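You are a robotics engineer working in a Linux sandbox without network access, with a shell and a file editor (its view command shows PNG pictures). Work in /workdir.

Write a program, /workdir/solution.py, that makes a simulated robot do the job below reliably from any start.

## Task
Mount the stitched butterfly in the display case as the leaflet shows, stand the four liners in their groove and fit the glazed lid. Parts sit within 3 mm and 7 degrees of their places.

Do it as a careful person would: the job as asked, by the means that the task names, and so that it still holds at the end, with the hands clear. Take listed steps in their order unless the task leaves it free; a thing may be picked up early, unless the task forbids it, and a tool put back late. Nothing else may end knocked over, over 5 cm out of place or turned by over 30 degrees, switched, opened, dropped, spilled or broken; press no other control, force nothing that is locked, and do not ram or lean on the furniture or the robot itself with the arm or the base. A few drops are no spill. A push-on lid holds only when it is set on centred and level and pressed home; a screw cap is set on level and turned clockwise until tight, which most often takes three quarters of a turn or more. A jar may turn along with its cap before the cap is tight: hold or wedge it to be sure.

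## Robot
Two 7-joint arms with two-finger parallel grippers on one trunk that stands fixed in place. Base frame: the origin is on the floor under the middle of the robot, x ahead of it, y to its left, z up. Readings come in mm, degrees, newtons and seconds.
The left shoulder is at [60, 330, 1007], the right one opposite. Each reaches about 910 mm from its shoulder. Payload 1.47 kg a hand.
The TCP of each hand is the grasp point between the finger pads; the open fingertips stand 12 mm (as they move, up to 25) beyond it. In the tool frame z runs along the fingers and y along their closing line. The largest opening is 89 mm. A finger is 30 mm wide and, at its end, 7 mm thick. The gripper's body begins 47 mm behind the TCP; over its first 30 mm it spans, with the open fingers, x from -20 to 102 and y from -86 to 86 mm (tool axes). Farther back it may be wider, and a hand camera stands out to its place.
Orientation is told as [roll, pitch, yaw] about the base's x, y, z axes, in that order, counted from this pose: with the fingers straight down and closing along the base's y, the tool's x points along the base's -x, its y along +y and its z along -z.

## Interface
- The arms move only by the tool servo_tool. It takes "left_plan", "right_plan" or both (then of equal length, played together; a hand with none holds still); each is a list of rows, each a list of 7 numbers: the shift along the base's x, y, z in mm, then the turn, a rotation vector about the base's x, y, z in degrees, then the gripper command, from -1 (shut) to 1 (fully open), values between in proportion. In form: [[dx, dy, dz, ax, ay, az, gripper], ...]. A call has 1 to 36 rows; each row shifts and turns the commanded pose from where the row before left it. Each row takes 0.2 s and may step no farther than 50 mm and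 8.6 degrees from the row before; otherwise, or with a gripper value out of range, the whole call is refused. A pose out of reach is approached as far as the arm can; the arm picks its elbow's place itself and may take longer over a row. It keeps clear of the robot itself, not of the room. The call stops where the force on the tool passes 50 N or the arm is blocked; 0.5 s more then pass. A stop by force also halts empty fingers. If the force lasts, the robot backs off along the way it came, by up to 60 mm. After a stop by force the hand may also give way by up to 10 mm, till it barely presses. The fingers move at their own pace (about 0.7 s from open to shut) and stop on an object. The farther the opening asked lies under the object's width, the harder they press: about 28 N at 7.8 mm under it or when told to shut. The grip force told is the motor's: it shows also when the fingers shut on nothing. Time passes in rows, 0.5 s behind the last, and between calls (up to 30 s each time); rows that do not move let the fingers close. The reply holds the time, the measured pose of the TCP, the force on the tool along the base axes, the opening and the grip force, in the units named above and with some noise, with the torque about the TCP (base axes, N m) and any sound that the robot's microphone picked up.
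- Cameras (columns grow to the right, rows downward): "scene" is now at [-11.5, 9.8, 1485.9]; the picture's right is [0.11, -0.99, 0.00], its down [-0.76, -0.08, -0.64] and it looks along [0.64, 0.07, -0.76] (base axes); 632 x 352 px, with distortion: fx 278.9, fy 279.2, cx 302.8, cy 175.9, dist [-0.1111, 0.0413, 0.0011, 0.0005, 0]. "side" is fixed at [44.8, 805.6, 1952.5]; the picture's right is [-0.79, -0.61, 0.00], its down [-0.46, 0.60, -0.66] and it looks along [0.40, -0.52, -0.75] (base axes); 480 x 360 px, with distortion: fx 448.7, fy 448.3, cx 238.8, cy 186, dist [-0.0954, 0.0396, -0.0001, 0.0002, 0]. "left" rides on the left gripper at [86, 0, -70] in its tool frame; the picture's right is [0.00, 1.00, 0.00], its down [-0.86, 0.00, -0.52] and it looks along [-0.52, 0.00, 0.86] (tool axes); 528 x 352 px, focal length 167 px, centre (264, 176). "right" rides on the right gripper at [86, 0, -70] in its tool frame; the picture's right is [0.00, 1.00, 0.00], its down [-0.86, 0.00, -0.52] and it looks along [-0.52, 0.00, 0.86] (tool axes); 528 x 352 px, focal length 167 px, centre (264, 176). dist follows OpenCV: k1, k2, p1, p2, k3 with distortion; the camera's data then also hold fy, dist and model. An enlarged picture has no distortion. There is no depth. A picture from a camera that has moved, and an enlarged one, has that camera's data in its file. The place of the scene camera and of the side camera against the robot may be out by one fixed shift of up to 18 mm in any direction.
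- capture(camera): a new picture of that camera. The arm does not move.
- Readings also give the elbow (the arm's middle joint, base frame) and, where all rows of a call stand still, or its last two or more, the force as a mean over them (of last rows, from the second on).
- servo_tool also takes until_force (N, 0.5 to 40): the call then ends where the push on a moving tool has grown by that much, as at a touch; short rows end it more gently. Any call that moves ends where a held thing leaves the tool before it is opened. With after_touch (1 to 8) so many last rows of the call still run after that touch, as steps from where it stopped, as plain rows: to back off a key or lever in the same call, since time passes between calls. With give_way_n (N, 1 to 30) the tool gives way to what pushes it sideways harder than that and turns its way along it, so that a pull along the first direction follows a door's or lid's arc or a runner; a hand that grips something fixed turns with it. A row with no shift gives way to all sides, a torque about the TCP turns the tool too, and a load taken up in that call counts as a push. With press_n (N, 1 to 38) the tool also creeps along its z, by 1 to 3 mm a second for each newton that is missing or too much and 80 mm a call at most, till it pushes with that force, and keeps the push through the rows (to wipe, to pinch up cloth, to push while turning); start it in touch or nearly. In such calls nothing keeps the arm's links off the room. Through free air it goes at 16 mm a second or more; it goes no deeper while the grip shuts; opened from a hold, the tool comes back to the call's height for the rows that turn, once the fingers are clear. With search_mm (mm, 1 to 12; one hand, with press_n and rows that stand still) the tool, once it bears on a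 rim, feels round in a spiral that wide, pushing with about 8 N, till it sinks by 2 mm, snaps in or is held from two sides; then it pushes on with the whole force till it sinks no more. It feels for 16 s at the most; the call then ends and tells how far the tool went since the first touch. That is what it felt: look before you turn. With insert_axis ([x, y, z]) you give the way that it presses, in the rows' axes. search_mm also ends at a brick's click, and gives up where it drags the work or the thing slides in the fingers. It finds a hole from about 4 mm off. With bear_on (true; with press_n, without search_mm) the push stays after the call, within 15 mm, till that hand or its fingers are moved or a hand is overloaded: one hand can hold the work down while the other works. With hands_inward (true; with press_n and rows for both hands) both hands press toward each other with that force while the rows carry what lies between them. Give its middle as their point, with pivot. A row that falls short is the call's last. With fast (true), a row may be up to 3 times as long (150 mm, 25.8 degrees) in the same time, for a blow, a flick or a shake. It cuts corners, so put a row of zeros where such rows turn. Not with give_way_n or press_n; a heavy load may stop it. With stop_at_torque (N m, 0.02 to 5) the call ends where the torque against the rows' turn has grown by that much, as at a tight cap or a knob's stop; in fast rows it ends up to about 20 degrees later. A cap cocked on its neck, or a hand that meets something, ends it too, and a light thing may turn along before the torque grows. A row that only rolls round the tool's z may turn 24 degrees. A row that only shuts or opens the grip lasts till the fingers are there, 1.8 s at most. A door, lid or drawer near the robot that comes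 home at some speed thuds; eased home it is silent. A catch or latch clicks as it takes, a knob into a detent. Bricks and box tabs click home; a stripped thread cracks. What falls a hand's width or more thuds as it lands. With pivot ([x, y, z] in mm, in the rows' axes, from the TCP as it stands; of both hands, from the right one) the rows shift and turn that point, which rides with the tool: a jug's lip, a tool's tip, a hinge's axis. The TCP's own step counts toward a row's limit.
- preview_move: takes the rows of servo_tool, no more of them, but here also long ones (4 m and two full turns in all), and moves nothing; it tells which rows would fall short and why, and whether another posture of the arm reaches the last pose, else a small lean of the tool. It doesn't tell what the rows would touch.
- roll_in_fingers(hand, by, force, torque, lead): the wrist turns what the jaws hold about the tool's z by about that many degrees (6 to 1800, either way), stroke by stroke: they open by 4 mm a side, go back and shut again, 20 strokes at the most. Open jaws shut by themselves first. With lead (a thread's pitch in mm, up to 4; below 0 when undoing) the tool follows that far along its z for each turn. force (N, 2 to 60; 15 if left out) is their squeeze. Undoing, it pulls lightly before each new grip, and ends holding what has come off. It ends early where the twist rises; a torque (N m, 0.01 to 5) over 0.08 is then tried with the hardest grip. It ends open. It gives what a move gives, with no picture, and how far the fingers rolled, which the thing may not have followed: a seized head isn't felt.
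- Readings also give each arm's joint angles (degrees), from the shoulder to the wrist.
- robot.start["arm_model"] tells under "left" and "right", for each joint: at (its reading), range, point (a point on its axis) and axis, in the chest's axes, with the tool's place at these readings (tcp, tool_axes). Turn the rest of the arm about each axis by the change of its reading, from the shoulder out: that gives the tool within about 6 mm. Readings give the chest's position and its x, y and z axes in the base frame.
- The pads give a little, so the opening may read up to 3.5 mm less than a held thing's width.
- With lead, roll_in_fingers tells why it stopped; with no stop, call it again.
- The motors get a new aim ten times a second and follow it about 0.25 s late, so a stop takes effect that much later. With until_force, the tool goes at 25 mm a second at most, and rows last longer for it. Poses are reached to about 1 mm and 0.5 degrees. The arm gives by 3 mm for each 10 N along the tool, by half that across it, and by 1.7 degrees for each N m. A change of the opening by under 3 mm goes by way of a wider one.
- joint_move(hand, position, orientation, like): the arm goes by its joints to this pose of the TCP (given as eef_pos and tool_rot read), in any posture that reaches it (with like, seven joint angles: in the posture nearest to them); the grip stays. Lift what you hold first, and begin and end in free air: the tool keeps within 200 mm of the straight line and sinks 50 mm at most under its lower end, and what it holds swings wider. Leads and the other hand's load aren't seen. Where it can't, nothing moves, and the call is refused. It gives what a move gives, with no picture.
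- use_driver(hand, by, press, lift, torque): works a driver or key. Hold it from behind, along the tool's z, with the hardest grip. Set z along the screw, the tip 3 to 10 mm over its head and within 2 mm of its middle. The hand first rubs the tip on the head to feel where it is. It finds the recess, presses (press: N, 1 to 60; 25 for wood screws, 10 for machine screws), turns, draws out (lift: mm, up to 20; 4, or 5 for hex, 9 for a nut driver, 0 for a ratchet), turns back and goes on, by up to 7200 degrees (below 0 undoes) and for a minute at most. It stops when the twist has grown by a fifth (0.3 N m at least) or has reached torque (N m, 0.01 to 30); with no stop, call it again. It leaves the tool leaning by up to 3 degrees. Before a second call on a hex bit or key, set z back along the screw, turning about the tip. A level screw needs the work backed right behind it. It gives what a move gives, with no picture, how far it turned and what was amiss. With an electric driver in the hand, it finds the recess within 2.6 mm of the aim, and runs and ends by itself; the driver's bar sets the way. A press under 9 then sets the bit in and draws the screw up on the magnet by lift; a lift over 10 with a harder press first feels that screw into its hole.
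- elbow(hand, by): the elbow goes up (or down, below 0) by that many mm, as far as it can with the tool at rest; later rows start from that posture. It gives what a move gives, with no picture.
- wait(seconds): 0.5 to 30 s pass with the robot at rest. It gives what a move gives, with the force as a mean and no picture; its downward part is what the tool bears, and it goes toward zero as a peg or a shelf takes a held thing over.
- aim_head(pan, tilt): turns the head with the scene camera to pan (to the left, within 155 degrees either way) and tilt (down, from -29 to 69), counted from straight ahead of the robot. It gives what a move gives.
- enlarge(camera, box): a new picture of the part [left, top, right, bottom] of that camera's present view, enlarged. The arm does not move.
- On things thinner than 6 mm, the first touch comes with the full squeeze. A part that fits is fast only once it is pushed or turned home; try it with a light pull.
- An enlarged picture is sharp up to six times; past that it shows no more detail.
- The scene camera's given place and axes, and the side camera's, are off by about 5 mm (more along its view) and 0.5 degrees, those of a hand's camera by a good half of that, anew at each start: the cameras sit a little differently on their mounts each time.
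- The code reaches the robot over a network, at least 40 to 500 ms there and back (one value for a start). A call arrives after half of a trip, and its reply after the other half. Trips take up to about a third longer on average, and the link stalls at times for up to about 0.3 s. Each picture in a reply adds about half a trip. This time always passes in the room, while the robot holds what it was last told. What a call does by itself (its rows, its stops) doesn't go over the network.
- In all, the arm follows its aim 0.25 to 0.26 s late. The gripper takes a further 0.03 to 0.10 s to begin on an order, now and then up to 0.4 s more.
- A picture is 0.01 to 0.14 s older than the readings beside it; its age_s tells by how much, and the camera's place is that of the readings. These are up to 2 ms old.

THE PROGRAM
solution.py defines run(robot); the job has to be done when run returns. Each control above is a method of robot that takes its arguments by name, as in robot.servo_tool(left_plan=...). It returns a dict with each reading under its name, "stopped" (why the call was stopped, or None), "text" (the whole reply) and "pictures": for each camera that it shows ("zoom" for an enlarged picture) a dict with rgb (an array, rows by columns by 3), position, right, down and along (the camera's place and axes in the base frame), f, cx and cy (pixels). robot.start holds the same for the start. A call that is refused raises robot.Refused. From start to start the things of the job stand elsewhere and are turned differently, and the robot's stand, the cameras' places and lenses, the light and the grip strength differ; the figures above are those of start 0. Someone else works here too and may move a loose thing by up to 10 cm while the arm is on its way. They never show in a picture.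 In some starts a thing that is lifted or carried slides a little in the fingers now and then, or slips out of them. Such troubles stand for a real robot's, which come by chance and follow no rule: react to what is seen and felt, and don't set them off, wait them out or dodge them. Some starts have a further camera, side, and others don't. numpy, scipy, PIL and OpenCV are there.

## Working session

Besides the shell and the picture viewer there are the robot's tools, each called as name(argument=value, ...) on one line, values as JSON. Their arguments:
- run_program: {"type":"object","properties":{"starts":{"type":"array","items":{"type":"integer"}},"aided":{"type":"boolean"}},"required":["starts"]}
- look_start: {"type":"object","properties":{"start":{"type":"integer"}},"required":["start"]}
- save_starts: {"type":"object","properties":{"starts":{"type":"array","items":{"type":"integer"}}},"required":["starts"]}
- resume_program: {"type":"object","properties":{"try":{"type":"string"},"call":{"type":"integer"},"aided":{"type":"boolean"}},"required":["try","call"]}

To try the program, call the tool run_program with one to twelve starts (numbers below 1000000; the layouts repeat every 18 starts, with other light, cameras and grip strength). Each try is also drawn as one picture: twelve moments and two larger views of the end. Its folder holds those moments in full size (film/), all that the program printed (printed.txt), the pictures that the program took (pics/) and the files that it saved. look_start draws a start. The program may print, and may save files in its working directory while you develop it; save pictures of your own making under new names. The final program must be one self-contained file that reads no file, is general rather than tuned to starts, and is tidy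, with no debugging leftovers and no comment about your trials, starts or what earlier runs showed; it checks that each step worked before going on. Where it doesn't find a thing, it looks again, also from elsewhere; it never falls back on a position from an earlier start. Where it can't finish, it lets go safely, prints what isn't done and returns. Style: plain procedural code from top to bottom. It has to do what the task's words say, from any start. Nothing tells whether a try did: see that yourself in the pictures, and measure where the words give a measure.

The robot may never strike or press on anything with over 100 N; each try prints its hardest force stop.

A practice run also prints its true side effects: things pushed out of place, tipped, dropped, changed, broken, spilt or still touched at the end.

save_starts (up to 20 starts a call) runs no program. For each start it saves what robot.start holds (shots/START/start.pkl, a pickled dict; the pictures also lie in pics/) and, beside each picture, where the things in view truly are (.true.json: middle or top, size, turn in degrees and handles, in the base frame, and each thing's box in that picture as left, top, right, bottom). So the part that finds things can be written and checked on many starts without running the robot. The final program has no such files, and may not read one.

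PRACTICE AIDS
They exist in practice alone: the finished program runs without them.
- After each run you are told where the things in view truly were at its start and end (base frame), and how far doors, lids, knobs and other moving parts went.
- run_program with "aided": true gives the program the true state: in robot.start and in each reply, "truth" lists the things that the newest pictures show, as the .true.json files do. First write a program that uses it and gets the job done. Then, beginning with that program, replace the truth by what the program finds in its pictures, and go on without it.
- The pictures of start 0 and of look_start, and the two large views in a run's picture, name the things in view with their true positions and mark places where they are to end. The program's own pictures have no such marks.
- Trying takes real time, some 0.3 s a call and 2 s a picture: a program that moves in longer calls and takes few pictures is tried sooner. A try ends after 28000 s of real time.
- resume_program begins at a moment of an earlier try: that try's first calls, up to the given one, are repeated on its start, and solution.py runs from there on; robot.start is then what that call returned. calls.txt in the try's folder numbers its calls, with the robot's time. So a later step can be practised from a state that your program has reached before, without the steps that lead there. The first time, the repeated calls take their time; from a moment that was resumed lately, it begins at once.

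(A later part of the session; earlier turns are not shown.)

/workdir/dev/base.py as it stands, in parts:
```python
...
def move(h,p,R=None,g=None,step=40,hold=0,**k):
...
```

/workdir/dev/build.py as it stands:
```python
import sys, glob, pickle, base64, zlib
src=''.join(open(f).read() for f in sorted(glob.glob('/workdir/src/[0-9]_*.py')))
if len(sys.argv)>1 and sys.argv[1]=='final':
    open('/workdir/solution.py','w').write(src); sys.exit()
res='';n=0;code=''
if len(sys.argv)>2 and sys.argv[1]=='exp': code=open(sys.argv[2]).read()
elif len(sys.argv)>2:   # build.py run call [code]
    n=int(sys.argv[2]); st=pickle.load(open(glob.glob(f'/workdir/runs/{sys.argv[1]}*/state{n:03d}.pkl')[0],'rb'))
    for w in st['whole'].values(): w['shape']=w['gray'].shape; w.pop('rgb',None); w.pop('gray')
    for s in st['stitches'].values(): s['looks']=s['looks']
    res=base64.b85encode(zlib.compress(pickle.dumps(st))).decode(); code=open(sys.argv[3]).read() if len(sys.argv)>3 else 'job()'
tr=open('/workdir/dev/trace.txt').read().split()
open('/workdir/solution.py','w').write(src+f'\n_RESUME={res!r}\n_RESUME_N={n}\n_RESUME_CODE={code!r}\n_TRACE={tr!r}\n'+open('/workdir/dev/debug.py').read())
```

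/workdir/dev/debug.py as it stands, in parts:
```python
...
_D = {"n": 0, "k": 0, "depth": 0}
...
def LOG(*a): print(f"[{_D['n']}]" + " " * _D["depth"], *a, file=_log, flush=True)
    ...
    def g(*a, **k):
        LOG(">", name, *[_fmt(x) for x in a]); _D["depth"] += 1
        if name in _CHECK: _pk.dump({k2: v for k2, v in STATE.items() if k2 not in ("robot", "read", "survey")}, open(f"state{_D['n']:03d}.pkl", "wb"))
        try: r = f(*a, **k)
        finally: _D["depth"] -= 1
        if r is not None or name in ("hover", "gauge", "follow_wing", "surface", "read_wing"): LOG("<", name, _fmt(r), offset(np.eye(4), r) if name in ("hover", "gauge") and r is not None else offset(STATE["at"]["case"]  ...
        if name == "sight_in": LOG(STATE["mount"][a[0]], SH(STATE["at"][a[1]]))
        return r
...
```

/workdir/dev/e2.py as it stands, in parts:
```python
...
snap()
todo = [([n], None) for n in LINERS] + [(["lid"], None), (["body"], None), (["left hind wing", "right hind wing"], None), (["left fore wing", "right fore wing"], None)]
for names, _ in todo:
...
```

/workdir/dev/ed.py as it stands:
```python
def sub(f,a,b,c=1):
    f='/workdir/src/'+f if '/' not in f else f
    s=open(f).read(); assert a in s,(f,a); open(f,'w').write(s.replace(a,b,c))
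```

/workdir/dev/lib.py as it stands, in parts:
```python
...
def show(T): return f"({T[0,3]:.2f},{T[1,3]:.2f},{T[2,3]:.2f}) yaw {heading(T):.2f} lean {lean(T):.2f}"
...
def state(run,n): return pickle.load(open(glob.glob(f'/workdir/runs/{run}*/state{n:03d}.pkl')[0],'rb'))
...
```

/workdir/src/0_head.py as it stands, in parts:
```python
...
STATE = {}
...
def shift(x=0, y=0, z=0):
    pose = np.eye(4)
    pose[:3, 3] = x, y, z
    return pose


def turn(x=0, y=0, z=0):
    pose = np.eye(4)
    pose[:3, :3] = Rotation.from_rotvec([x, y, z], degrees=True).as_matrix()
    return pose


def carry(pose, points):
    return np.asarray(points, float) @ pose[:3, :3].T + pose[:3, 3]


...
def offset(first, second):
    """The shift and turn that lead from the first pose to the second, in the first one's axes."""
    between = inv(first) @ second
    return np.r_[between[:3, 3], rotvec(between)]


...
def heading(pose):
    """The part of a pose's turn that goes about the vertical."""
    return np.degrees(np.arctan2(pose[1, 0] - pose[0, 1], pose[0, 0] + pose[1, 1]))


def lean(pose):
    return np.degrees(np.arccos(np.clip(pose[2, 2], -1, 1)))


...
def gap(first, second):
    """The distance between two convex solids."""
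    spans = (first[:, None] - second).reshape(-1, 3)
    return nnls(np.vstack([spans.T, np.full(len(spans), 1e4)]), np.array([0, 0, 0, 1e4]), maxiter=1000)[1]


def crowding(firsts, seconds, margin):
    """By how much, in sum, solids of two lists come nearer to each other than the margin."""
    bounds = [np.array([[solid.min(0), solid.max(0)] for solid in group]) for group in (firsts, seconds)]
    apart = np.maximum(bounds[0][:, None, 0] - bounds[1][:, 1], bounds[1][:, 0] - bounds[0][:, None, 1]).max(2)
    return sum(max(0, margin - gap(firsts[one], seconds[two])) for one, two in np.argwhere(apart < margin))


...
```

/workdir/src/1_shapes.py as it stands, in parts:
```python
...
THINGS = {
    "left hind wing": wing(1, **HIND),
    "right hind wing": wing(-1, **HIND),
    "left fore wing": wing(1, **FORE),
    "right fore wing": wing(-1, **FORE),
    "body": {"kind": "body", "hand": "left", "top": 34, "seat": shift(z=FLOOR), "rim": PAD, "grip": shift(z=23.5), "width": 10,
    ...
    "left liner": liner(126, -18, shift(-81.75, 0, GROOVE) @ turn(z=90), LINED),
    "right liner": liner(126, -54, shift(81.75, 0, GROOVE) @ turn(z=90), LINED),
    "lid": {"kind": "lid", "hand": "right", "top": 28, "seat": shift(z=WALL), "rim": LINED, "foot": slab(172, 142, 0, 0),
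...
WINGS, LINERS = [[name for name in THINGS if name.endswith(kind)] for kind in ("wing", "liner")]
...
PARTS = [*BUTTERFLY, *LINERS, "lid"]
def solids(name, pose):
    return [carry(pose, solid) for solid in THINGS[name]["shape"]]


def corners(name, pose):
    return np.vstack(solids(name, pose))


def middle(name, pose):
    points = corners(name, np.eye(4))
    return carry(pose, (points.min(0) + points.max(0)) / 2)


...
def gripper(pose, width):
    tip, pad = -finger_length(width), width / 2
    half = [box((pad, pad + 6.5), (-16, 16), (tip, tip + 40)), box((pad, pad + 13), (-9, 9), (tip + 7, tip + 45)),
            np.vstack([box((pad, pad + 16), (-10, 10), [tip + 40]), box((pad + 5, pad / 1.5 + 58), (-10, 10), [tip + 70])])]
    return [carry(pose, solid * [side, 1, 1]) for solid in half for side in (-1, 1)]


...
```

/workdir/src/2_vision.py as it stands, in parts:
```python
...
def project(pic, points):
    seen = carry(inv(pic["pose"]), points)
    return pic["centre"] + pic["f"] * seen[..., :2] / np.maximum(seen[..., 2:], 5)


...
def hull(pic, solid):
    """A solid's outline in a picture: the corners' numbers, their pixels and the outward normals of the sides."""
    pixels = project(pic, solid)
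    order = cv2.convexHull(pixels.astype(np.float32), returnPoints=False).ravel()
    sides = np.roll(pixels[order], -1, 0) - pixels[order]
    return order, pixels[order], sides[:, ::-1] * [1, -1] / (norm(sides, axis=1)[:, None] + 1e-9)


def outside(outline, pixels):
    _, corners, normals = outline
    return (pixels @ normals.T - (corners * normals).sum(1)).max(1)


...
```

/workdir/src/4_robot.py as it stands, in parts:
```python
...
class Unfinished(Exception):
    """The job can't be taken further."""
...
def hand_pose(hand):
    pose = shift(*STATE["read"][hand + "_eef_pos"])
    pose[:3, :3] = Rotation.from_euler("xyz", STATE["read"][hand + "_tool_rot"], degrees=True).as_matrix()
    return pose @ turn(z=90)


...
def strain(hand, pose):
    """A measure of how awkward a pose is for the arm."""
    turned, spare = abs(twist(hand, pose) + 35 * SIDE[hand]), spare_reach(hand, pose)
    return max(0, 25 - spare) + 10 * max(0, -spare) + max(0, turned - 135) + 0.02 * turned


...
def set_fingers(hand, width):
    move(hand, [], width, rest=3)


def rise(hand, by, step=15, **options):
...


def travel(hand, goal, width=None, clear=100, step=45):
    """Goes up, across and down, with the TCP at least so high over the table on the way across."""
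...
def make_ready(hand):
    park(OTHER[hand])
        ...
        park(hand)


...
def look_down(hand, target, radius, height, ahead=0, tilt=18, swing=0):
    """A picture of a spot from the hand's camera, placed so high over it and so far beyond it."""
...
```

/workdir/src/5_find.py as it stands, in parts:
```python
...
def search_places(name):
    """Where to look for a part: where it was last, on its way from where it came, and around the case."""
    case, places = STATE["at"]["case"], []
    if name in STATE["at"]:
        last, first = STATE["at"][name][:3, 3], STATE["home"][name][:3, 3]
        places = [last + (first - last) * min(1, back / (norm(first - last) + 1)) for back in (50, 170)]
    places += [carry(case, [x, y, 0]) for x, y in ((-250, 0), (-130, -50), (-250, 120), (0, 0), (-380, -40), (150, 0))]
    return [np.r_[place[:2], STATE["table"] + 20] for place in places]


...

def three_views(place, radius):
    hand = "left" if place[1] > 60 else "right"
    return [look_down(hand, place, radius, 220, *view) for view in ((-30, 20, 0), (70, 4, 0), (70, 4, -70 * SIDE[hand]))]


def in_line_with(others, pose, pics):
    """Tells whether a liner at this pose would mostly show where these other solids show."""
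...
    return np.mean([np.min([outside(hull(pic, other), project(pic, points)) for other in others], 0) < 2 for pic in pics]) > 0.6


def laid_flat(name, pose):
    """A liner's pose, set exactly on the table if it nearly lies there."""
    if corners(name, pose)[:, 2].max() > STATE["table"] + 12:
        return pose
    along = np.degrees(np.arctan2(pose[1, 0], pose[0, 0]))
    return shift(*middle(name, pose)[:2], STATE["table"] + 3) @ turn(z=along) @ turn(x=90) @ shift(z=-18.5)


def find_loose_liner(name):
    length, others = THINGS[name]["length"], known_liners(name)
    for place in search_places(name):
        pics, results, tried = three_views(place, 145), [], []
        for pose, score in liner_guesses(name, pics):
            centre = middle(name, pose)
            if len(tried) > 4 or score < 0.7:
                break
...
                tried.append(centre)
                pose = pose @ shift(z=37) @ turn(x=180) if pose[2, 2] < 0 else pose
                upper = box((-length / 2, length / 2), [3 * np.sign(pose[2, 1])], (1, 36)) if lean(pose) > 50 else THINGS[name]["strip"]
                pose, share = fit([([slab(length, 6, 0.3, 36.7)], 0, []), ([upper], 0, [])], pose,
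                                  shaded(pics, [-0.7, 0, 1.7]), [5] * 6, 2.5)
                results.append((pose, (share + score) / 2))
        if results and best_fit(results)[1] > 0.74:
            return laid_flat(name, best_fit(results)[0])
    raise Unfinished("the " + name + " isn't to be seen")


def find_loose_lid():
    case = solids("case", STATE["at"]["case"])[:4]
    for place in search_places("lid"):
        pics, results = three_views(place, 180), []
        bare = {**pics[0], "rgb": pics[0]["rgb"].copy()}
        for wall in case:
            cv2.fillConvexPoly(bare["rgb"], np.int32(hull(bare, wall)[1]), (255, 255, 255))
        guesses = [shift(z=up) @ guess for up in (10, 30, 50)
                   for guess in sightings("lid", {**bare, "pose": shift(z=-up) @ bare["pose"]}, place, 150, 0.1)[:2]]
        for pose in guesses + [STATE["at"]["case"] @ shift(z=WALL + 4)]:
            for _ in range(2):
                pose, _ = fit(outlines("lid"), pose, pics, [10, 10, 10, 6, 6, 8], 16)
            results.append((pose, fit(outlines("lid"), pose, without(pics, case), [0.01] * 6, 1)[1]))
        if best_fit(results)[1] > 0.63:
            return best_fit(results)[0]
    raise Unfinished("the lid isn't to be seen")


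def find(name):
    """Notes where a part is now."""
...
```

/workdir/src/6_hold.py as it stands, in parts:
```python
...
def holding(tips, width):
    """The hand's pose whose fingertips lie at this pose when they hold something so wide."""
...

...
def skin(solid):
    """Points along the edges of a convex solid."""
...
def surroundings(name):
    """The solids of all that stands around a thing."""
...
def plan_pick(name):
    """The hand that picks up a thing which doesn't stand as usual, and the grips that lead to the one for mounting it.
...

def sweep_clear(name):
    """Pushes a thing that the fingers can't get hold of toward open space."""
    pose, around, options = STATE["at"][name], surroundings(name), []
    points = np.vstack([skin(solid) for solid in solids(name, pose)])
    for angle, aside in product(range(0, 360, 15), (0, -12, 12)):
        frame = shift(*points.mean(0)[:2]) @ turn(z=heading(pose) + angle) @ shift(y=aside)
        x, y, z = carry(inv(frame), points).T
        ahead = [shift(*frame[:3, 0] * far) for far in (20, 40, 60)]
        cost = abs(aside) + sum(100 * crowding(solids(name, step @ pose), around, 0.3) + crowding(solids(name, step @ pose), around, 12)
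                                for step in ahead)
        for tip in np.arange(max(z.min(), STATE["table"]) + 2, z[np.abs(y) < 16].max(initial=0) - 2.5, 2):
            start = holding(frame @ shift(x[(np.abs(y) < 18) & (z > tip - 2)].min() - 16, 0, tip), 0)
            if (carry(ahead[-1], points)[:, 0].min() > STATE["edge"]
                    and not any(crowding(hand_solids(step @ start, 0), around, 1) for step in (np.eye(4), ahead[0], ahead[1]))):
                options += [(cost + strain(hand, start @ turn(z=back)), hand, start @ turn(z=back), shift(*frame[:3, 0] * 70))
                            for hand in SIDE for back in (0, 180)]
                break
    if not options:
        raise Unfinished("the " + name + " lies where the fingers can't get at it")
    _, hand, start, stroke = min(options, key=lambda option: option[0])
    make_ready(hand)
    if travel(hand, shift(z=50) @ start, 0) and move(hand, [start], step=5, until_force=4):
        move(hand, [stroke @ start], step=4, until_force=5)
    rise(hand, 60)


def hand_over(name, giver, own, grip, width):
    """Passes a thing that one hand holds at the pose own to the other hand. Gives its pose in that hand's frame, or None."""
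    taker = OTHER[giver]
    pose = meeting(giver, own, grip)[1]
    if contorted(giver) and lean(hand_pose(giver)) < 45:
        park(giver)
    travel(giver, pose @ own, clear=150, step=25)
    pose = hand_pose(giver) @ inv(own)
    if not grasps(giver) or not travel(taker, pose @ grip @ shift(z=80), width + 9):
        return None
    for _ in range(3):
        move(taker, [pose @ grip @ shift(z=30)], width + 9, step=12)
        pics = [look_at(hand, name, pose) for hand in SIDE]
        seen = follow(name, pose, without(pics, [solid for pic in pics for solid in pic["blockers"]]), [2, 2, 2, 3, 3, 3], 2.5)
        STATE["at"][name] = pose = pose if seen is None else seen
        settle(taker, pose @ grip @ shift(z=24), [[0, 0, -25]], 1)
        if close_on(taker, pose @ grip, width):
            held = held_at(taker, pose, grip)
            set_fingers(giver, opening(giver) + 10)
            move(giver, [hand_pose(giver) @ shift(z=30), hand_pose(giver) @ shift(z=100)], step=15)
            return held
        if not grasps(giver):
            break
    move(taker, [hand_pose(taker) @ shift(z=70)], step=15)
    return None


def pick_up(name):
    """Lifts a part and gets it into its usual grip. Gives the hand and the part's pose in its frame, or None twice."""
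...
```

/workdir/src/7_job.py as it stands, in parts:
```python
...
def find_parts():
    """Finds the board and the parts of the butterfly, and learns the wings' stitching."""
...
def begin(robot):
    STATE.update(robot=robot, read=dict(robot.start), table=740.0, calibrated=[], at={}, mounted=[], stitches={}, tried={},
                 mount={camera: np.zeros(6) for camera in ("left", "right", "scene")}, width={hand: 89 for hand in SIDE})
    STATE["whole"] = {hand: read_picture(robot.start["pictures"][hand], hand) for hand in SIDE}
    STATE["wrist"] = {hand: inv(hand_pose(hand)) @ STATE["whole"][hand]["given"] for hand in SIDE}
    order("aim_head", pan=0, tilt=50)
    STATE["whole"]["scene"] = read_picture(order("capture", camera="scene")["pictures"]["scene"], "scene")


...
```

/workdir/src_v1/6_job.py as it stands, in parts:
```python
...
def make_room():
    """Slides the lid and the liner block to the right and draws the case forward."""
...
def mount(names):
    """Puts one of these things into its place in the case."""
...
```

```bash
cd /workdir/dev; cp -r ../src ../src_v2; python3 - <<'E'
from ed import sub
s=open('../src/5_find.py').read()
a=s.index('def laid_flat'); b=s.index('def find_loose_liner')
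s=s[:a]+'''def laid_flat(name, pose):
    """A liner's pose, set exactly on the table, the block or the board if it nearly lies flat there."""
    for level in (STATE["table"], STATE["table"] + 14):
        if np.abs(corners(name, pose)[:, 2] - level - 5).max() < 10:
            along = np.degrees(np.arctan2(pose[1, 0], pose[0, 0]))
            return shift(*middle(name, pose)[:2], level + 3) @ turn(z=along) @ turn(x=90) @ shift(z=-18.5)
    return pose


'''+s[b:]
open('../src/5_find.py','w').write(s)
sub('5_find.py','''            if all(norm(centre - spot) > 6 for spot in tried) and not in_line_with(others, pose, pics):
''','''            if all(norm(centre - spot) > 6 for spot in tried) and not mistaken(pose, others, pics):
''')
sub('5_find.py','''def in_line_with(others, pose, pics):
    """Tells whether a liner at this pose would mostly show where these other solids show."""
    points = carry(pose, np.linspace([-50, 0, 18.5], [50, 0, 18.5], 9))
    return np.mean([np.min([outside(hull(pic, other), project(pic, points)) for other in others], 0) < 2 for pic in pics]) > 0.6
''','''def mistaken(pose, others, pics):
    """Tells whether a liner at this pose would be where one of the others is, or mostly in line with them in the pictures."""
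    points = carry(pose, np.linspace([-50, 0, 18.5], [50, 0, 18.5], 9))
    in_line = [np.min([outside(hull(pic, other), project(pic, points)) for other in others], 0) < 2 for pic in pics]
    return np.mean(in_line) > 0.6 or any(gap(points[4:5], other) < 4 for other in others)
''')
sub('5_find.py','''for back in (50, 170)]''','''for back in (25, 150)]''')
sub('5_find.py','''def three_views(place, radius):
    hand = "left" if place[1] > 60 else "right"
    return [look_down(hand, place, radius, 220, *view) for view in ((-30, 20, 0), (70, 4, 0), (70, 4, -70 * SIDE[hand]))]
''','''def search_views(name, radius):
    """Each place where a part may be, with three pictures of it; then the same places from other sides."""
    for swing, place in product((0, 45), search_places(name)):
        hand = "left" if place[1] > 60 else "right"
        views = ((-30, 20, swing), (70, 4, swing), (70, 4, swing + 70))
        yield place, [look_down(hand, place, radius, 220, ahead, tilt, -turned * SIDE[hand]) for ahead, tilt, turned in views]
''')
sub('5_find.py','''    for place in search_places(name):
        pics, results, tried = three_views(place, 145), [], []
''','''    for _, pics in search_views(name, 145):
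        results, tried = [], []
''')
sub('5_find.py','''    for place in search_places("lid"):
        pics, results = three_views(place, 180), []
''','''    for place, pics in search_views("lid", 180):
        results = []
''')
s=open('../src/6_hold.py').read()
a=s.index('def sweep_clear'); b=s.index('def hand_over')
s=s[:a]+'''def ways_out(name, around):
    """The shifts that take a thing toward open space, the best first."""
    pose, options = STATE["at"][name], []
    for angle, far in product(range(0, 360, 15), (35, 65, 100)):
        stroke = carry(turn(z=heading(pose) + angle), [far, 0, 0])
        goal = middle(name, pose) + stroke
        if corners(name, pose)[:, 0].min() + stroke[0] > STATE["edge"] + 10:
            bumps = sum(crowding(solids(name, shift(*stroke * part) @ pose), around, 0.3) for part in (0.25, 0.5, 0.75, 1))
            again = sum(norm(goal - earlier) < 30 for earlier in STATE["dragged"])
            reach = min(strain(hand, holding(shift(*goal) @ turn(z=-90), 0)) for hand in SIDE)
            options.append((80 * bumps + crowding(solids(name, shift(*stroke) @ pose), around, 20) + 40 * again + reach + far / 20, stroke))
    return [stroke for _, stroke in sorted(options, key=lambda option: option[0])]


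def drag_clear(name):
    """Drags a thing that the fingers can't get hold of toward open space, with their shut tips pressed on it."""
    pose, around, touches = STATE["at"][name], surroundings(name), []
    points = np.vstack([skin(solid) for solid in solids(name, pose)])
    for aside, angle in product((0, -6, 6, -12, 12), (0, 90)):
        frame = shift(*middle(name, pose)[:2]) @ turn(z=heading(pose)) @ shift(y=aside) @ turn(z=angle)
        x, y, z = carry(inv(frame), points).T
        tips = holding(frame @ shift(z=z[(np.abs(x) < 6) & (np.abs(y) < 15)].max(initial=0)), 0)
        if tips[2, 3] > STATE["table"]:
            touches.append((abs(aside) + 3 * crowding(gripper(shift(z=-8) @ tips, 0), around, 2), tips))
    for stroke in ways_out(name, around):
        options = [(cost + strain(hand, start) + strain(hand, shift(*stroke) @ start), hand, start) for cost, tips in touches
                   if not any(crowding(gripper(shift(*stroke * part) @ tips, 0), around, 1.5) for part in np.linspace(0, 1, 7))
                   for hand in SIDE for start in (tips, tips @ turn(z=180))]
        if options:
            _, hand, start = min(options, key=lambda option: option[0])
            STATE["dragged"].append(middle(name, pose) + stroke)
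            make_ready(hand)
            if travel(hand, shift(z=30) @ start, 0) and not move(hand, [shift(z=-8) @ start], step=3, until_force=2):
                move(hand, [shift(*stroke) @ hand_pose(hand)], step=3, press_n=4)
                STATE["at"][name] = shift(*0.7 * stroke) @ pose
            rise(hand, 60)
            return
    raise Unfinished("the " + name + " lies where the fingers can't get at it")


'''+s[b:]
s=s.replace('sweep_clear(name)','drag_clear(name)')
open('../src/6_hold.py','w').write(s)
sub('7_job.py','''stitches={}, tried={},
''','''stitches={}, tried={}, dragged=[],
''')
E
sed -i 's/sweep_clear/drag_clear/' trace.txt; grep -n "lay(" e*.py | grep -v "def lay" | cut -c1-220 | head -20; cat p7.py
```

```text
e5.py:28:lay("far liner", 690, -220, 35, 0, 10)
from lib import *
import lib,time
for name,rel in (("far liner",shift(0,119,3)@turn(x=90)),("far liner",shift(10,100,1.5)@turn(x=35)),("left liner",shift(0,-119,3)@turn(x=-90)),("left liner",shift(107,0,2)@turn(z=90)@turn(x=-20)),("left liner",shift(0,62,15)@turn(x=60)), ("near liner",shift(0,-30,35)@turn(x=90))):
    STATE.update(state('022_start22',149)); at=STATE['at']; k=PARTS.index(name)
    STATE['mounted']=PARTS[:k]; STATE['tried']={}
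    for p in PARTS[:k]: at[p]=at['case']@THINGS[p]['seat']
    P=at[name]=at['case']@rel; t=time.time()
    h,se=plan_pick(name); x=''
    print(name,'overlap',crowding(solids(name,P),surroundings(name),0.01), h, se and [(round(g[1]),round(lean(P@g[0]))) if g else None for g in se], round(time.time()-t))
    got=[]; lib.make_ready=lambda h:got.append(h); lib.travel=lambda *a,**k:True; lib.move=lambda h,g,**k:got.append(g[0]) or True; lib.rise=lambda *a:0; t=time.time()
    try: sweep_clear(name); x=f"{got[0]} part {offset(at['case'],shift(*middle(name,P))).round()[:3]} start {offset(at['case'],got[1])[:3].round()} end {offset(at['case'],got[2])[:3].round()}"
    except Unfinished: x='NONE'
    print('   ',x,round(time.time()-t))
```

```bash
cd /workdir/dev; cat > p8.py <<'E'
from lib import *
import lib,time
T=(("far liner",shift(0,119,3)@turn(x=90)),("far liner",shift(10,104,1.5)@turn(x=35)),("left liner",shift(0,-119,3)@turn(x=-90)),("left liner",shift(110,0,1)@turn(z=90)@turn(x=-20)),("right liner",shift(123,-15,2)@turn(z=90)@turn(x=-44)),
("left liner",shift(-63,0,16)@turn(z=90)@turn(x=-47)),("far liner",shift(0,48,16)@turn(x=-47)),("left liner",shift(0,62,15)@turn(x=60)),("body",shift(-103,0,6)@turn(y=-80)@shift(z=-28)@turn(z=0)),("left hind wing",shift(-115,0,19)@turn(y=180)),("left hind wing",shift(-60,35,33)@turn(y=180)))
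for name,rel in T:
    STATE.update(state('029_start4',442)); at=STATE['at']; k=PARTS.index(name)
    STATE['mounted']=PARTS[:k]; STATE['tried']={}; STATE['dragged']=[]
    for p in PARTS[:k]: at[p]=at['case']@THINGS[p]['seat']
    for p in PARTS[k:-1]:
        if p in LINERS: at.pop(p,None)
        else: at[p]=STATE['home'][p]
    P=at[name]=at['case']@rel; t=time.time()
    h,se=plan_pick(name); x=''
    print(name,'overlap',round(crowding(solids(name,P),surroundings(name),0.01),2), h, se and [(round(g[1]),round(lean(P@g[0]))) if g else None for g in se], round(time.time()-t),end=' | ')
    got=[]; lib.make_ready=lambda h:got.append(h); lib.travel=lambda h,g,w:got.append(shift(z=-30)@g) or True; lib.move=lambda h,g,**k:True; lib.rise=lambda *a:0; t=time.time()
    try: drag_clear(name); x=f"{got[0]} part {offset(at['case'],shift(*middle(name,P))).round()[:3]} start {offset(at['case'],got[1]@shift(z=-24.6))[[0,1,2,5]].round()} goal {carry(inv(at['case']),STATE['dragged'][0]).round()}"
    except Unfinished: x='NONE'
    print(x,round(time.time()-t))
print(offset(at['case'],at['block']),offset(at['case'],at['board']),STATE['edge']-at['case'][0,3])
E
python3 - < p8.py
```

```text
far liner overlap 0 None None 0 | right part [ -0. 100.   3.] start [ -0. 100.   6.   0.] goal [ 25. 125.   3.] 0
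far liner overlap 0 None None 1 | right part [10. 93. 17.] start [10. 99. 33.  0.] goal [ 35. 118.  17.] 0
left liner overlap 0 None None 0 | left part [   0. -100.    3.] start [   0. -100.    6.    0.] goal [ -25. -125.    3.] 0
left liner overlap 0 None None 1 | right part [104.   0.  18.] start [104.   0.  36.  -0.] goal [130.  97.  18.] 0
right liner overlap 0.01 None None 0 | right part [110. -15.  15.] start [110. -15.  20.  -0.] goal [136.  82.  15.] 0
left liner overlap 0 None None 0 | right part [-77.  -0.  29.] start [-77.  -0.  43.  90.] goal [-177.    0.   29.] 0
far liner overlap 0.02 None None 0 | right part [-0. 62. 29.] start [-0. 62. 43.  0.] goal [ 71. 132.  29.] 0
left liner overlap 0.03 None None 0 | right part [ 0. 46. 24.] start [ 0. 46. 36.  0.] goal [100.  46.  24.] 0
body overlap 0.03 left [(55, 0), (8, 100), (10, 80)] 1 | NONE 1
left hind wing overlap 0 right [(5, 0), (35, 180)] 1 | left part [-115.   -1.   10.] start [-115.   -1.   19.    1.] goal [-142.   95.   10.] 0
left hind wing overlap 0.03 right [(5, 0), (35, 180)] 1 | right part [-60.  34.  24.] start [-60.  34.  33.   1.] goal [ 5. 34. 24.] 0
[217.36 -68.94   0.     0.     0.    -2.15] [-256.78  -33.13    0.      0.      0.     -4.6 ] -187.91911643731385
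```

```bash
cd /workdir/dev; python3 - <<'E'
s=open('../src/6_hold.py').read()
a=s.index('def ways_out'); b=s.index('def hand_over')
s=s[:a]+'''def ways_out(name, around):
    """The shifts that best take a thing toward open space, each with a cost."""
    pose, options = STATE["at"][name], []
    for angle, far in product(range(0, 360, 15), (35, 65, 100)):
        stroke = carry(turn(z=heading(pose) + angle), [far, 0, 0])
        goal = middle(name, pose) + stroke
        if corners(name, pose)[:, 0].min() + stroke[0] > STATE["edge"] + 10:
            bumps = sum(crowding(solids(name, shift(*stroke * part) @ pose), around, 0.3) for part in (0.25, 0.5, 0.75, 1))
            again = sum(norm(goal - earlier) < 30 for earlier in STATE["dragged"])
            reach = min(strain(hand, holding(shift(*goal) @ turn(z=-90), 0)) for hand in SIDE)
            options.append((80 * bumps + crowding(solids(name, shift(*stroke) @ pose), around, 20) + 40 * again + reach + far / 20, stroke))
    return sorted(options, key=lambda option: option[0])[:20]


def drag_clear(name):
    """Drags a thing that the fingers can't get hold of toward open space, with their shut tips pressed on it."""
    pose, around, options = STATE["at"][name], surroundings(name), []
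    points, strokes = np.vstack([skin(solid) for solid in solids(name, pose)]), ways_out(name, around)
    for aside, angle in product((0, -6, 6, -12, 12), (0, 90)):
        frame = shift(*middle(name, pose)[:2]) @ turn(z=heading(pose)) @ shift(y=aside) @ turn(z=angle)
        x, y, z = carry(inv(frame), points).T
        under = (np.abs(x) < 6) & (np.abs(y) < 15)
        for cost, stroke in strokes if under.any() else []:
            tips = holding(frame @ shift(z=z[under].max()), 0)
            cost += abs(aside) + 3 * crowding(gripper(shift(z=-8) @ tips, 0), around, 2)
            cost += 30 * sum(crowding(gripper(shift(*stroke * part) @ tips, 0), around, 1.5) for part in np.linspace(0, 1, 7))
            options += [(cost + strain(hand, start) + strain(hand, shift(*stroke) @ start), hand, start, stroke)
                        for hand in SIDE for start in (tips, tips @ turn(z=180))]
    if not options:
        raise Unfinished("the " + name + " lies where the fingers can't get at it")
    _, hand, start, stroke = min(options, key=lambda option: option[0])
    STATE["dragged"].append(middle(name, pose) + stroke)
    make_ready(hand)
    if travel(hand, shift(z=30) @ start, 0) and not move(hand, [shift(z=-8) @ start], step=3, until_force=2):
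        move(hand, [shift(*stroke) @ hand_pose(hand)], step=3, press_n=4)
        STATE["at"][name] = shift(*0.7 * stroke) @ pose
    rise(hand, 60)


'''+s[b:]
open('../src/6_hold.py','w').write(s)
E
python3 - < p8.py | cut -c1-150
cat dropper.py > e12.py; cat >> e12.py <<'E'

_D["cap"] = 1100
def topple(name, rel):
    if name not in STATE["home"]: find(name)
    hand, held = pick_up(name)
    if held is None: return
    pose = STATE["at"]["case"] @ rel
    if name in LINERS: pose = min([pose, pose @ turn(z=180)], key=lambda p: strain(hand, p @ inv(held)))
    travel(hand, shift(z=40) @ pose @ inv(held), clear=110, step=25)
    move(hand, [pose @ inv(held)], step=5, until_force=3)
    set_fingers(hand, THINGS[name]["width"] + 10)
    move(hand, [hand_pose(hand) @ shift(z=60)], step=20)
    STATE["at"][name] = pose; STATE["tried"][name] = []
    LOG("DROP", name)
try:
    make_room()
    k = int(round(STATE["home"]["case"][0, 3])); k = min((676, 672, 631, 625, 637, 680, 623, 580), key=lambda v: abs(v - STATE["home"]["case"][0, 3]))
    side = lambda a, out, z, tilt, along=0: turn(z=a) @ shift(along, out, z) @ turn(x=tilt)
    P = {676: [side(0, 105, 2, 20), side(180, 98, 2, 20), side(90, 62, 16, -20), side(-90, 120, 2, 20, 15)],
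         672: [side(0, 49, 16, -20), side(180, 50, 16, -20), side(-90, 112, 2, 20, 30), side(-90, 124, 2, 20, 20)],
         631: [side(0, 122, 2, 20), side(180, 108, 2, 20), side(180, 122, 2, 20), side(-90, 66, 16, -20)]}.get(k)
    if P:
        for n, rel in zip(LINERS, P):
            topple(n, rel); mount(n)
    else:
        find_parts()
        for n, rel in (("left hind wing", shift(-125, -60, 4) @ turn(x=35)), ("right fore wing", shift(45, 30, 18) @ turn(x=35)), ("body", shift(0, -95, 3) @ turn(z=80) @ turn(y=30))):
            topple(n, rel); find(n); drag_clear(n); find(n); LOG("AFTER", n, middle(n, STATE["at"][n]), STATE["dragged"][-1])
except Unfinished as e: LOG("UNFINISHED", e); print("UNFINISHED", e)
E
python3 build.py exp e12.py
```

```text
far liner overlap 0 None None 0 | right part [ -0. 100.   3.] start [ -0. 100.   6.   0.] goal [ 25. 125.   3.] 0
far liner overlap 0 None None 1 | right part [10. 93. 17.] start [10. 99. 33.  0.] goal [ 35. 118.  17.] 0
left liner overlap 0 None None 0 | left part [   0. -100.    3.] start [   0. -100.    6.    0.] goal [ -25. -125.    3.] 0
left liner overlap 0 None None 1 | right part [104.   0.  18.] start [104.   0.  36.  -0.] goal [130.  97.  18.] 0
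right liner overlap 0.01 None None 0 | right part [110. -15.  15.] start [110. -15.  20.  -0.] goal [136.  82.  15.] 1
left liner overlap 0 None None 0 | right part [-77.  -0.  29.] start [-77.  -0.  43.  90.] goal [-177.    0.   29.] 1
far liner overlap 0.02 None None 0 | right part [-0. 62. 29.] start [-0. 62. 43.  0.] goal [ 71. 132.  29.] 1
left liner overlap 0.03 None None 0 | right part [ 0. 46. 24.] start [-0. 34. 36. 90.] goal [ 26. 143.  24.] 1
body overlap 0.03 left [(55, 0), (8, 100), (10, 80)] 1 | left part [-92.  -2.   4.] start [-92.  10.   9.   0.] goal [-163.   68.    4.] 1
left hind wing overlap 0 right [(5, 0), (35, 180)] 1 | left part [-115.   -1.   10.] start [-115.   -1.   19.    1.] goal [-142.   95.   10.] 0
left hind wing overlap 0.03 right [(5, 0), (35, 180)] 1 | right part [-60.  34.  24.] start [-60.  34.  33.  91.] goal [-35. 130.  24.] 1
[217.36 -68.94   0.     0.     0.    -2.15] [-256.78  -33.13    0.      0.      0.     -4.6 ] -187.91911643731385
```

run_program(starts=[2,4,7,9], aided=true)

```text
start 2: the program ran to its end; ended at 801 s after 487 calls; force stops 0; side effects: none; picture: runs/030_start2/film.png
truly, at the start (base frame, mm): display case middle [676.0, -83.0, 756.0], turned -91.0 degrees; hind wing middle [662.0, 185.0, 750.0], turned 25.0 degrees; fore wing middle [563.0, 115.0, 759.0], turned -92.0 degrees; hind wing middle [475.0, 235.0, 755.0], turned -92.0 degrees; fore wing middle [566.0, 217.0, 759.0], turned -92.0 degrees; butterfly body middle [657.0, 99.0, 757.0], turned 146.0 degrees; long liner middle [562.0, -85.0, 763.0], turned -90.0 degrees; long liner middle [526.0, -85.0, 763.0], turned -90.0 degrees; short liner middle [490.0, -85.0, 763.0], turned -90.0 degrees; short liner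 middle [454.0, -85.0, 763.0], turned -90.0 degrees; glazed lid middle [576.0, -390.0, 754.0], turned -93.0 degrees; wing board middle [519.0, 167.0, 747.0], turned -92.0 degrees; liner block middle [508.0, -85.0, 747.0], turned -90.0 degrees; embroidery hoop middle [754.0, 188.0, 744.0], turned -20.0 degrees; lint roller middle [710.0, 410.0, 766.0], turned -85.0 degrees
truly, at the end (base frame, mm): display case middle [550.0, -94.0, 756.0], turned -91.0 degrees; hind wing middle [662.0, 185.0, 750.0], turned 25.0 degrees; fore wing middle [563.0, 115.0, 759.0], turned -92.0 degrees; hind wing middle [475.0, 235.0, 755.0], turned -92.0 degrees; fore wing middle [566.0, 217.0, 759.0], turned -92.0 degrees; butterfly body middle [657.0, 99.0, 757.0], turned 146.0 degrees; long liner middle [615.0, -96.0, 763.0], turned -91.0 degrees; long liner middle [445.0, -95.0, 743.0], turned -92.0 degrees; short liner middle [489.0, -312.0, 763.0], turned -91.0 degrees; short liner middle [453.0, -310.0, 763.0], turned -90.0 degrees; glazed lid middle [524.0, -534.0, 754.0], turned -93.0 degrees; liner block middle [507.0, -311.0, 747.0], turned -90.0 degrees; butterfly leaflet middle [886.0, -84.0, 873.0], turned -89.0 degrees; wing board middle [519.0, 167.0, 747.0], turned -92.0 degrees; wool pressing mat middle [840.0, -520.0, 746.0], turned -90.0 degrees; linen square middle [843.0, -523.0, 753.0]
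UNFINISHED the near liner isn't to be seen
calls 487 real 757 sim 800.9 mounted 1

start 4: the program ran to its end; ended at 429 s after 198 calls; force stops 0; side effects: none; picture: runs/030_start4/film.png
truly, at the start (base frame, mm): display case middle [672.0, -53.0, 756.0], turned -88.0 degrees; hind wing middle [491.0, 133.0, 755.0], turned -95.0 degrees; fore wing middle [656.0, 137.0, 753.0], turned 168.0 degrees; hind wing middle [503.0, 265.0, 755.0], turned -95.0 degrees; fore wing middle [593.0, 242.0, 759.0], turned -95.0 degrees; butterfly body middle [500.0, 199.0, 763.0], turned -95.0 degrees; long liner middle [562.0, -35.0, 763.0], turned -90.0 degrees; long liner middle [526.0, -35.0, 763.0], turned -90.0 degrees; short liner middle [490.0, -35.0, 763.0], turned -90.0 degrees; short liner middle [454.0, -35.0, 763.0], turned -90.0 degrees; glazed lid middle [562.0, -374.0, 754.0], turned -97.0 degrees; wing board middle [543.0, 195.0, 747.0], turned -95.0 degrees; liner block middle [508.0, -35.0, 747.0], turned -90.0 degrees; butterfly leaflet middle [880.0, -35.0, 873.0], turned -90.0 degrees; linen square middle [843.0, -473.0, 753.0]; wool pressing mat middle [840.0, -470.0, 746.0], turned -90.0 degrees
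truly, at the end (base frame, mm): display case middle [602.0, -78.0, 756.0], turned -92.0 degrees; hind wing middle [491.0, 133.0, 755.0], turned -95.0 degrees; fore wing middle [656.0, 137.0, 753.0], turned 168.0 degrees; hind wing middle [503.0, 265.0, 755.0], turned -95.0 degrees; fore wing middle [593.0, 242.0, 759.0], turned -95.0 degrees; butterfly body middle [500.0, 199.0, 763.0], turned -95.0 degrees; long liner middle [650.0, -80.0, 757.0], turned -92.0 degrees; long liner middle [524.0, -279.0, 763.0], turned -89.0 degrees; short liner middle [488.0, -281.0, 763.0], turned -90.0 degrees; short liner middle [452.0, -280.0, 763.0], turned -90.0 degrees; glazed lid middle [511.0, -501.0, 754.0], turned -90.0 degrees; butterfly leaflet middle [880.0, -35.0, 873.0], turned -90.0 degrees; wing board middle [543.0, 195.0, 747.0], turned -95.0 degrees; liner block middle [506.0, -280.0, 747.0], turned -89.0 degrees; embroidery hoop middle [754.0, 238.0, 744.0], turned -20.0 degrees; embroidery hoop middle [923.0, 252.0, 744.0], turned 40.0 degrees
UNFINISHED the far liner doesn't go in
calls 198 real 374 sim 428.6 mounted 0

start 7: the program ran to its end; ended at 577 s after 328 calls; force stops 0; side effects: none; picture: runs/030_start7/film.png
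truly, at the start (base frame, mm): display case middle [631.0, 4.0, 756.0], turned -94.0 degrees; hind wing middle [441.0, 174.0, 755.0], turned -81.0 degrees; fore wing middle [619.0, 234.0, 753.0], turned -148.0 degrees; hind wing middle [421.0, 304.0, 755.0], turned -81.0 degrees; fore wing middle [515.0, 304.0, 759.0], turned -81.0 degrees; butterfly body middle [435.0, 240.0, 763.0], turned -81.0 degrees; long liner middle [512.0, 15.0, 763.0], turned -90.0 degrees; long liner middle [476.0, 15.0, 763.0], turned -90.0 degrees; short liner middle [440.0, 15.0, 763.0], turned -90.0 degrees; short liner middle [404.0, 15.0, 763.0], turned -90.0 degrees; glazed lid middle [507.0, -248.0, 754.0], turned 104.0 degrees; liner block middle [458.0, 15.0, 747.0], turned -90.0 degrees; wing board middle [477.0, 246.0, 747.0], turned -81.0 degrees; butterfly leaflet middle [830.0, 15.0, 873.0], turned -90.0 degrees; embroidery hoop middle [704.0, 288.0, 744.0], turned -20.0 degrees
truly, at the end (base frame, mm): display case middle [587.0, -4.0, 756.0], turned -94.0 degrees; hind wing middle [441.0, 175.0, 755.0], turned -80.0 degrees; fore wing middle [619.0, 234.0, 753.0], turned -148.0 degrees; hind wing middle [422.0, 305.0, 755.0], turned -81.0 degrees; fore wing middle [515.0, 304.0, 759.0], turned -81.0 degrees; butterfly body middle [435.0, 240.0, 763.0], turned -81.0 degrees; long liner middle [438.0, 89.0, 751.0], turned 51.0 degrees; long liner middle [476.0, -223.0, 763.0], turned -90.0 degrees; short liner middle [440.0, -225.0, 763.0], turned -90.0 degrees; short liner middle [404.0, -223.0, 763.0], turned -90.0 degrees; glazed lid middle [491.0, -463.0, 754.0], turned 103.0 degrees; wing board middle [477.0, 246.0, 747.0], turned -81.0 degrees; embroidery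 hoop middle [704.0, 288.0, 744.0], turned -20.0 degrees; liner block middle [458.0, -224.0, 747.0], turned -90.0 degrees; butterfly leaflet middle [843.0, 12.0, 873.0], turned -92.0 degrees; lint roller middle [660.0, 510.0, 766.0], turned -85.0 degrees
UNFINISHED the far liner doesn't go in
calls 328 real 514 sim 577.3 mounted 0

start 9: the program ran to its end; ended at 711 s after 458 calls; force stops 0; side effects: none; picture: runs/030_start9/film.png
truly, at the start (base frame, mm): display case middle [625.0, -63.0, 756.0], turned -88.0 degrees; hind wing middle [449.0, 141.0, 755.0], turned -91.0 degrees; fore wing middle [612.0, 134.0, 753.0], turned 3.0 degrees; hind wing middle [452.0, 273.0, 755.0], turned -91.0 degrees; fore wing middle [544.0, 256.0, 759.0], turned -91.0 degrees; butterfly body middle [454.0, 207.0, 763.0], turned -91.0 degrees; long liner middle [510.0, -35.0, 763.0], turned -89.0 degrees; long liner middle [474.0, -36.0, 763.0], turned -89.0 degrees; short liner middle [438.0, -36.0, 763.0], turned -89.0 degrees; short liner middle [402.0, -37.0, 763.0], turned -89.0 degrees; glazed lid middle [467.0, -296.0, 754.0], turned -93.0 degrees; wing board middle [497.0, 206.0, 747.0], turned -91.0 degrees; liner block middle [456.0, -36.0, 747.0], turned -89.0 degrees; embroidery hoop middle [704.0, 238.0, 744.0], turned -20.0 degrees; linen square middle [793.0, -473.0, 753.0]; wool pressing mat middle [790.0, -470.0, 746.0], turned -90.0 degrees
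truly, at the end (base frame, mm): display case middle [584.0, -109.0, 756.0], turned -93.0 degrees; hind wing middle [497.0, 51.0, 750.0], turned -87.0 degrees; fore wing middle [612.0, 134.0, 753.0], turned 3.0 degrees; hind wing middle [453.0, 272.0, 755.0], turned -92.0 degrees; fore wing middle [599.0, -157.0, 768.0], turned -90.0 degrees; butterfly body middle [488.0, -81.0, 745.0], turned -3.0 degrees; long liner middle [509.0, -294.0, 763.0], turned -90.0 degrees; long liner middle [473.0, -295.0, 763.0], turned -90.0 degrees; short liner middle [437.0, -296.0, 763.0], turned -91.0 degrees; short liner middle [401.0, -295.0, 763.0], turned -91.0 degrees; glazed lid middle [468.0, -516.0, 754.0], turned -93.0 degrees; liner block middle [455.0, -295.0, 747.0], turned -90.0 degrees; wool pressing mat middle [790.0, -470.0, 746.0], turned -90.0 degrees; linen square middle [793.0, -473.0, 753.0]; butterfly leaflet middle [841.0, -40.0, 873.0], turned -93.0 degrees
UNFINISHED the body isn't to be seen
calls 458 real 776 sim 711.2 mounted 0
```

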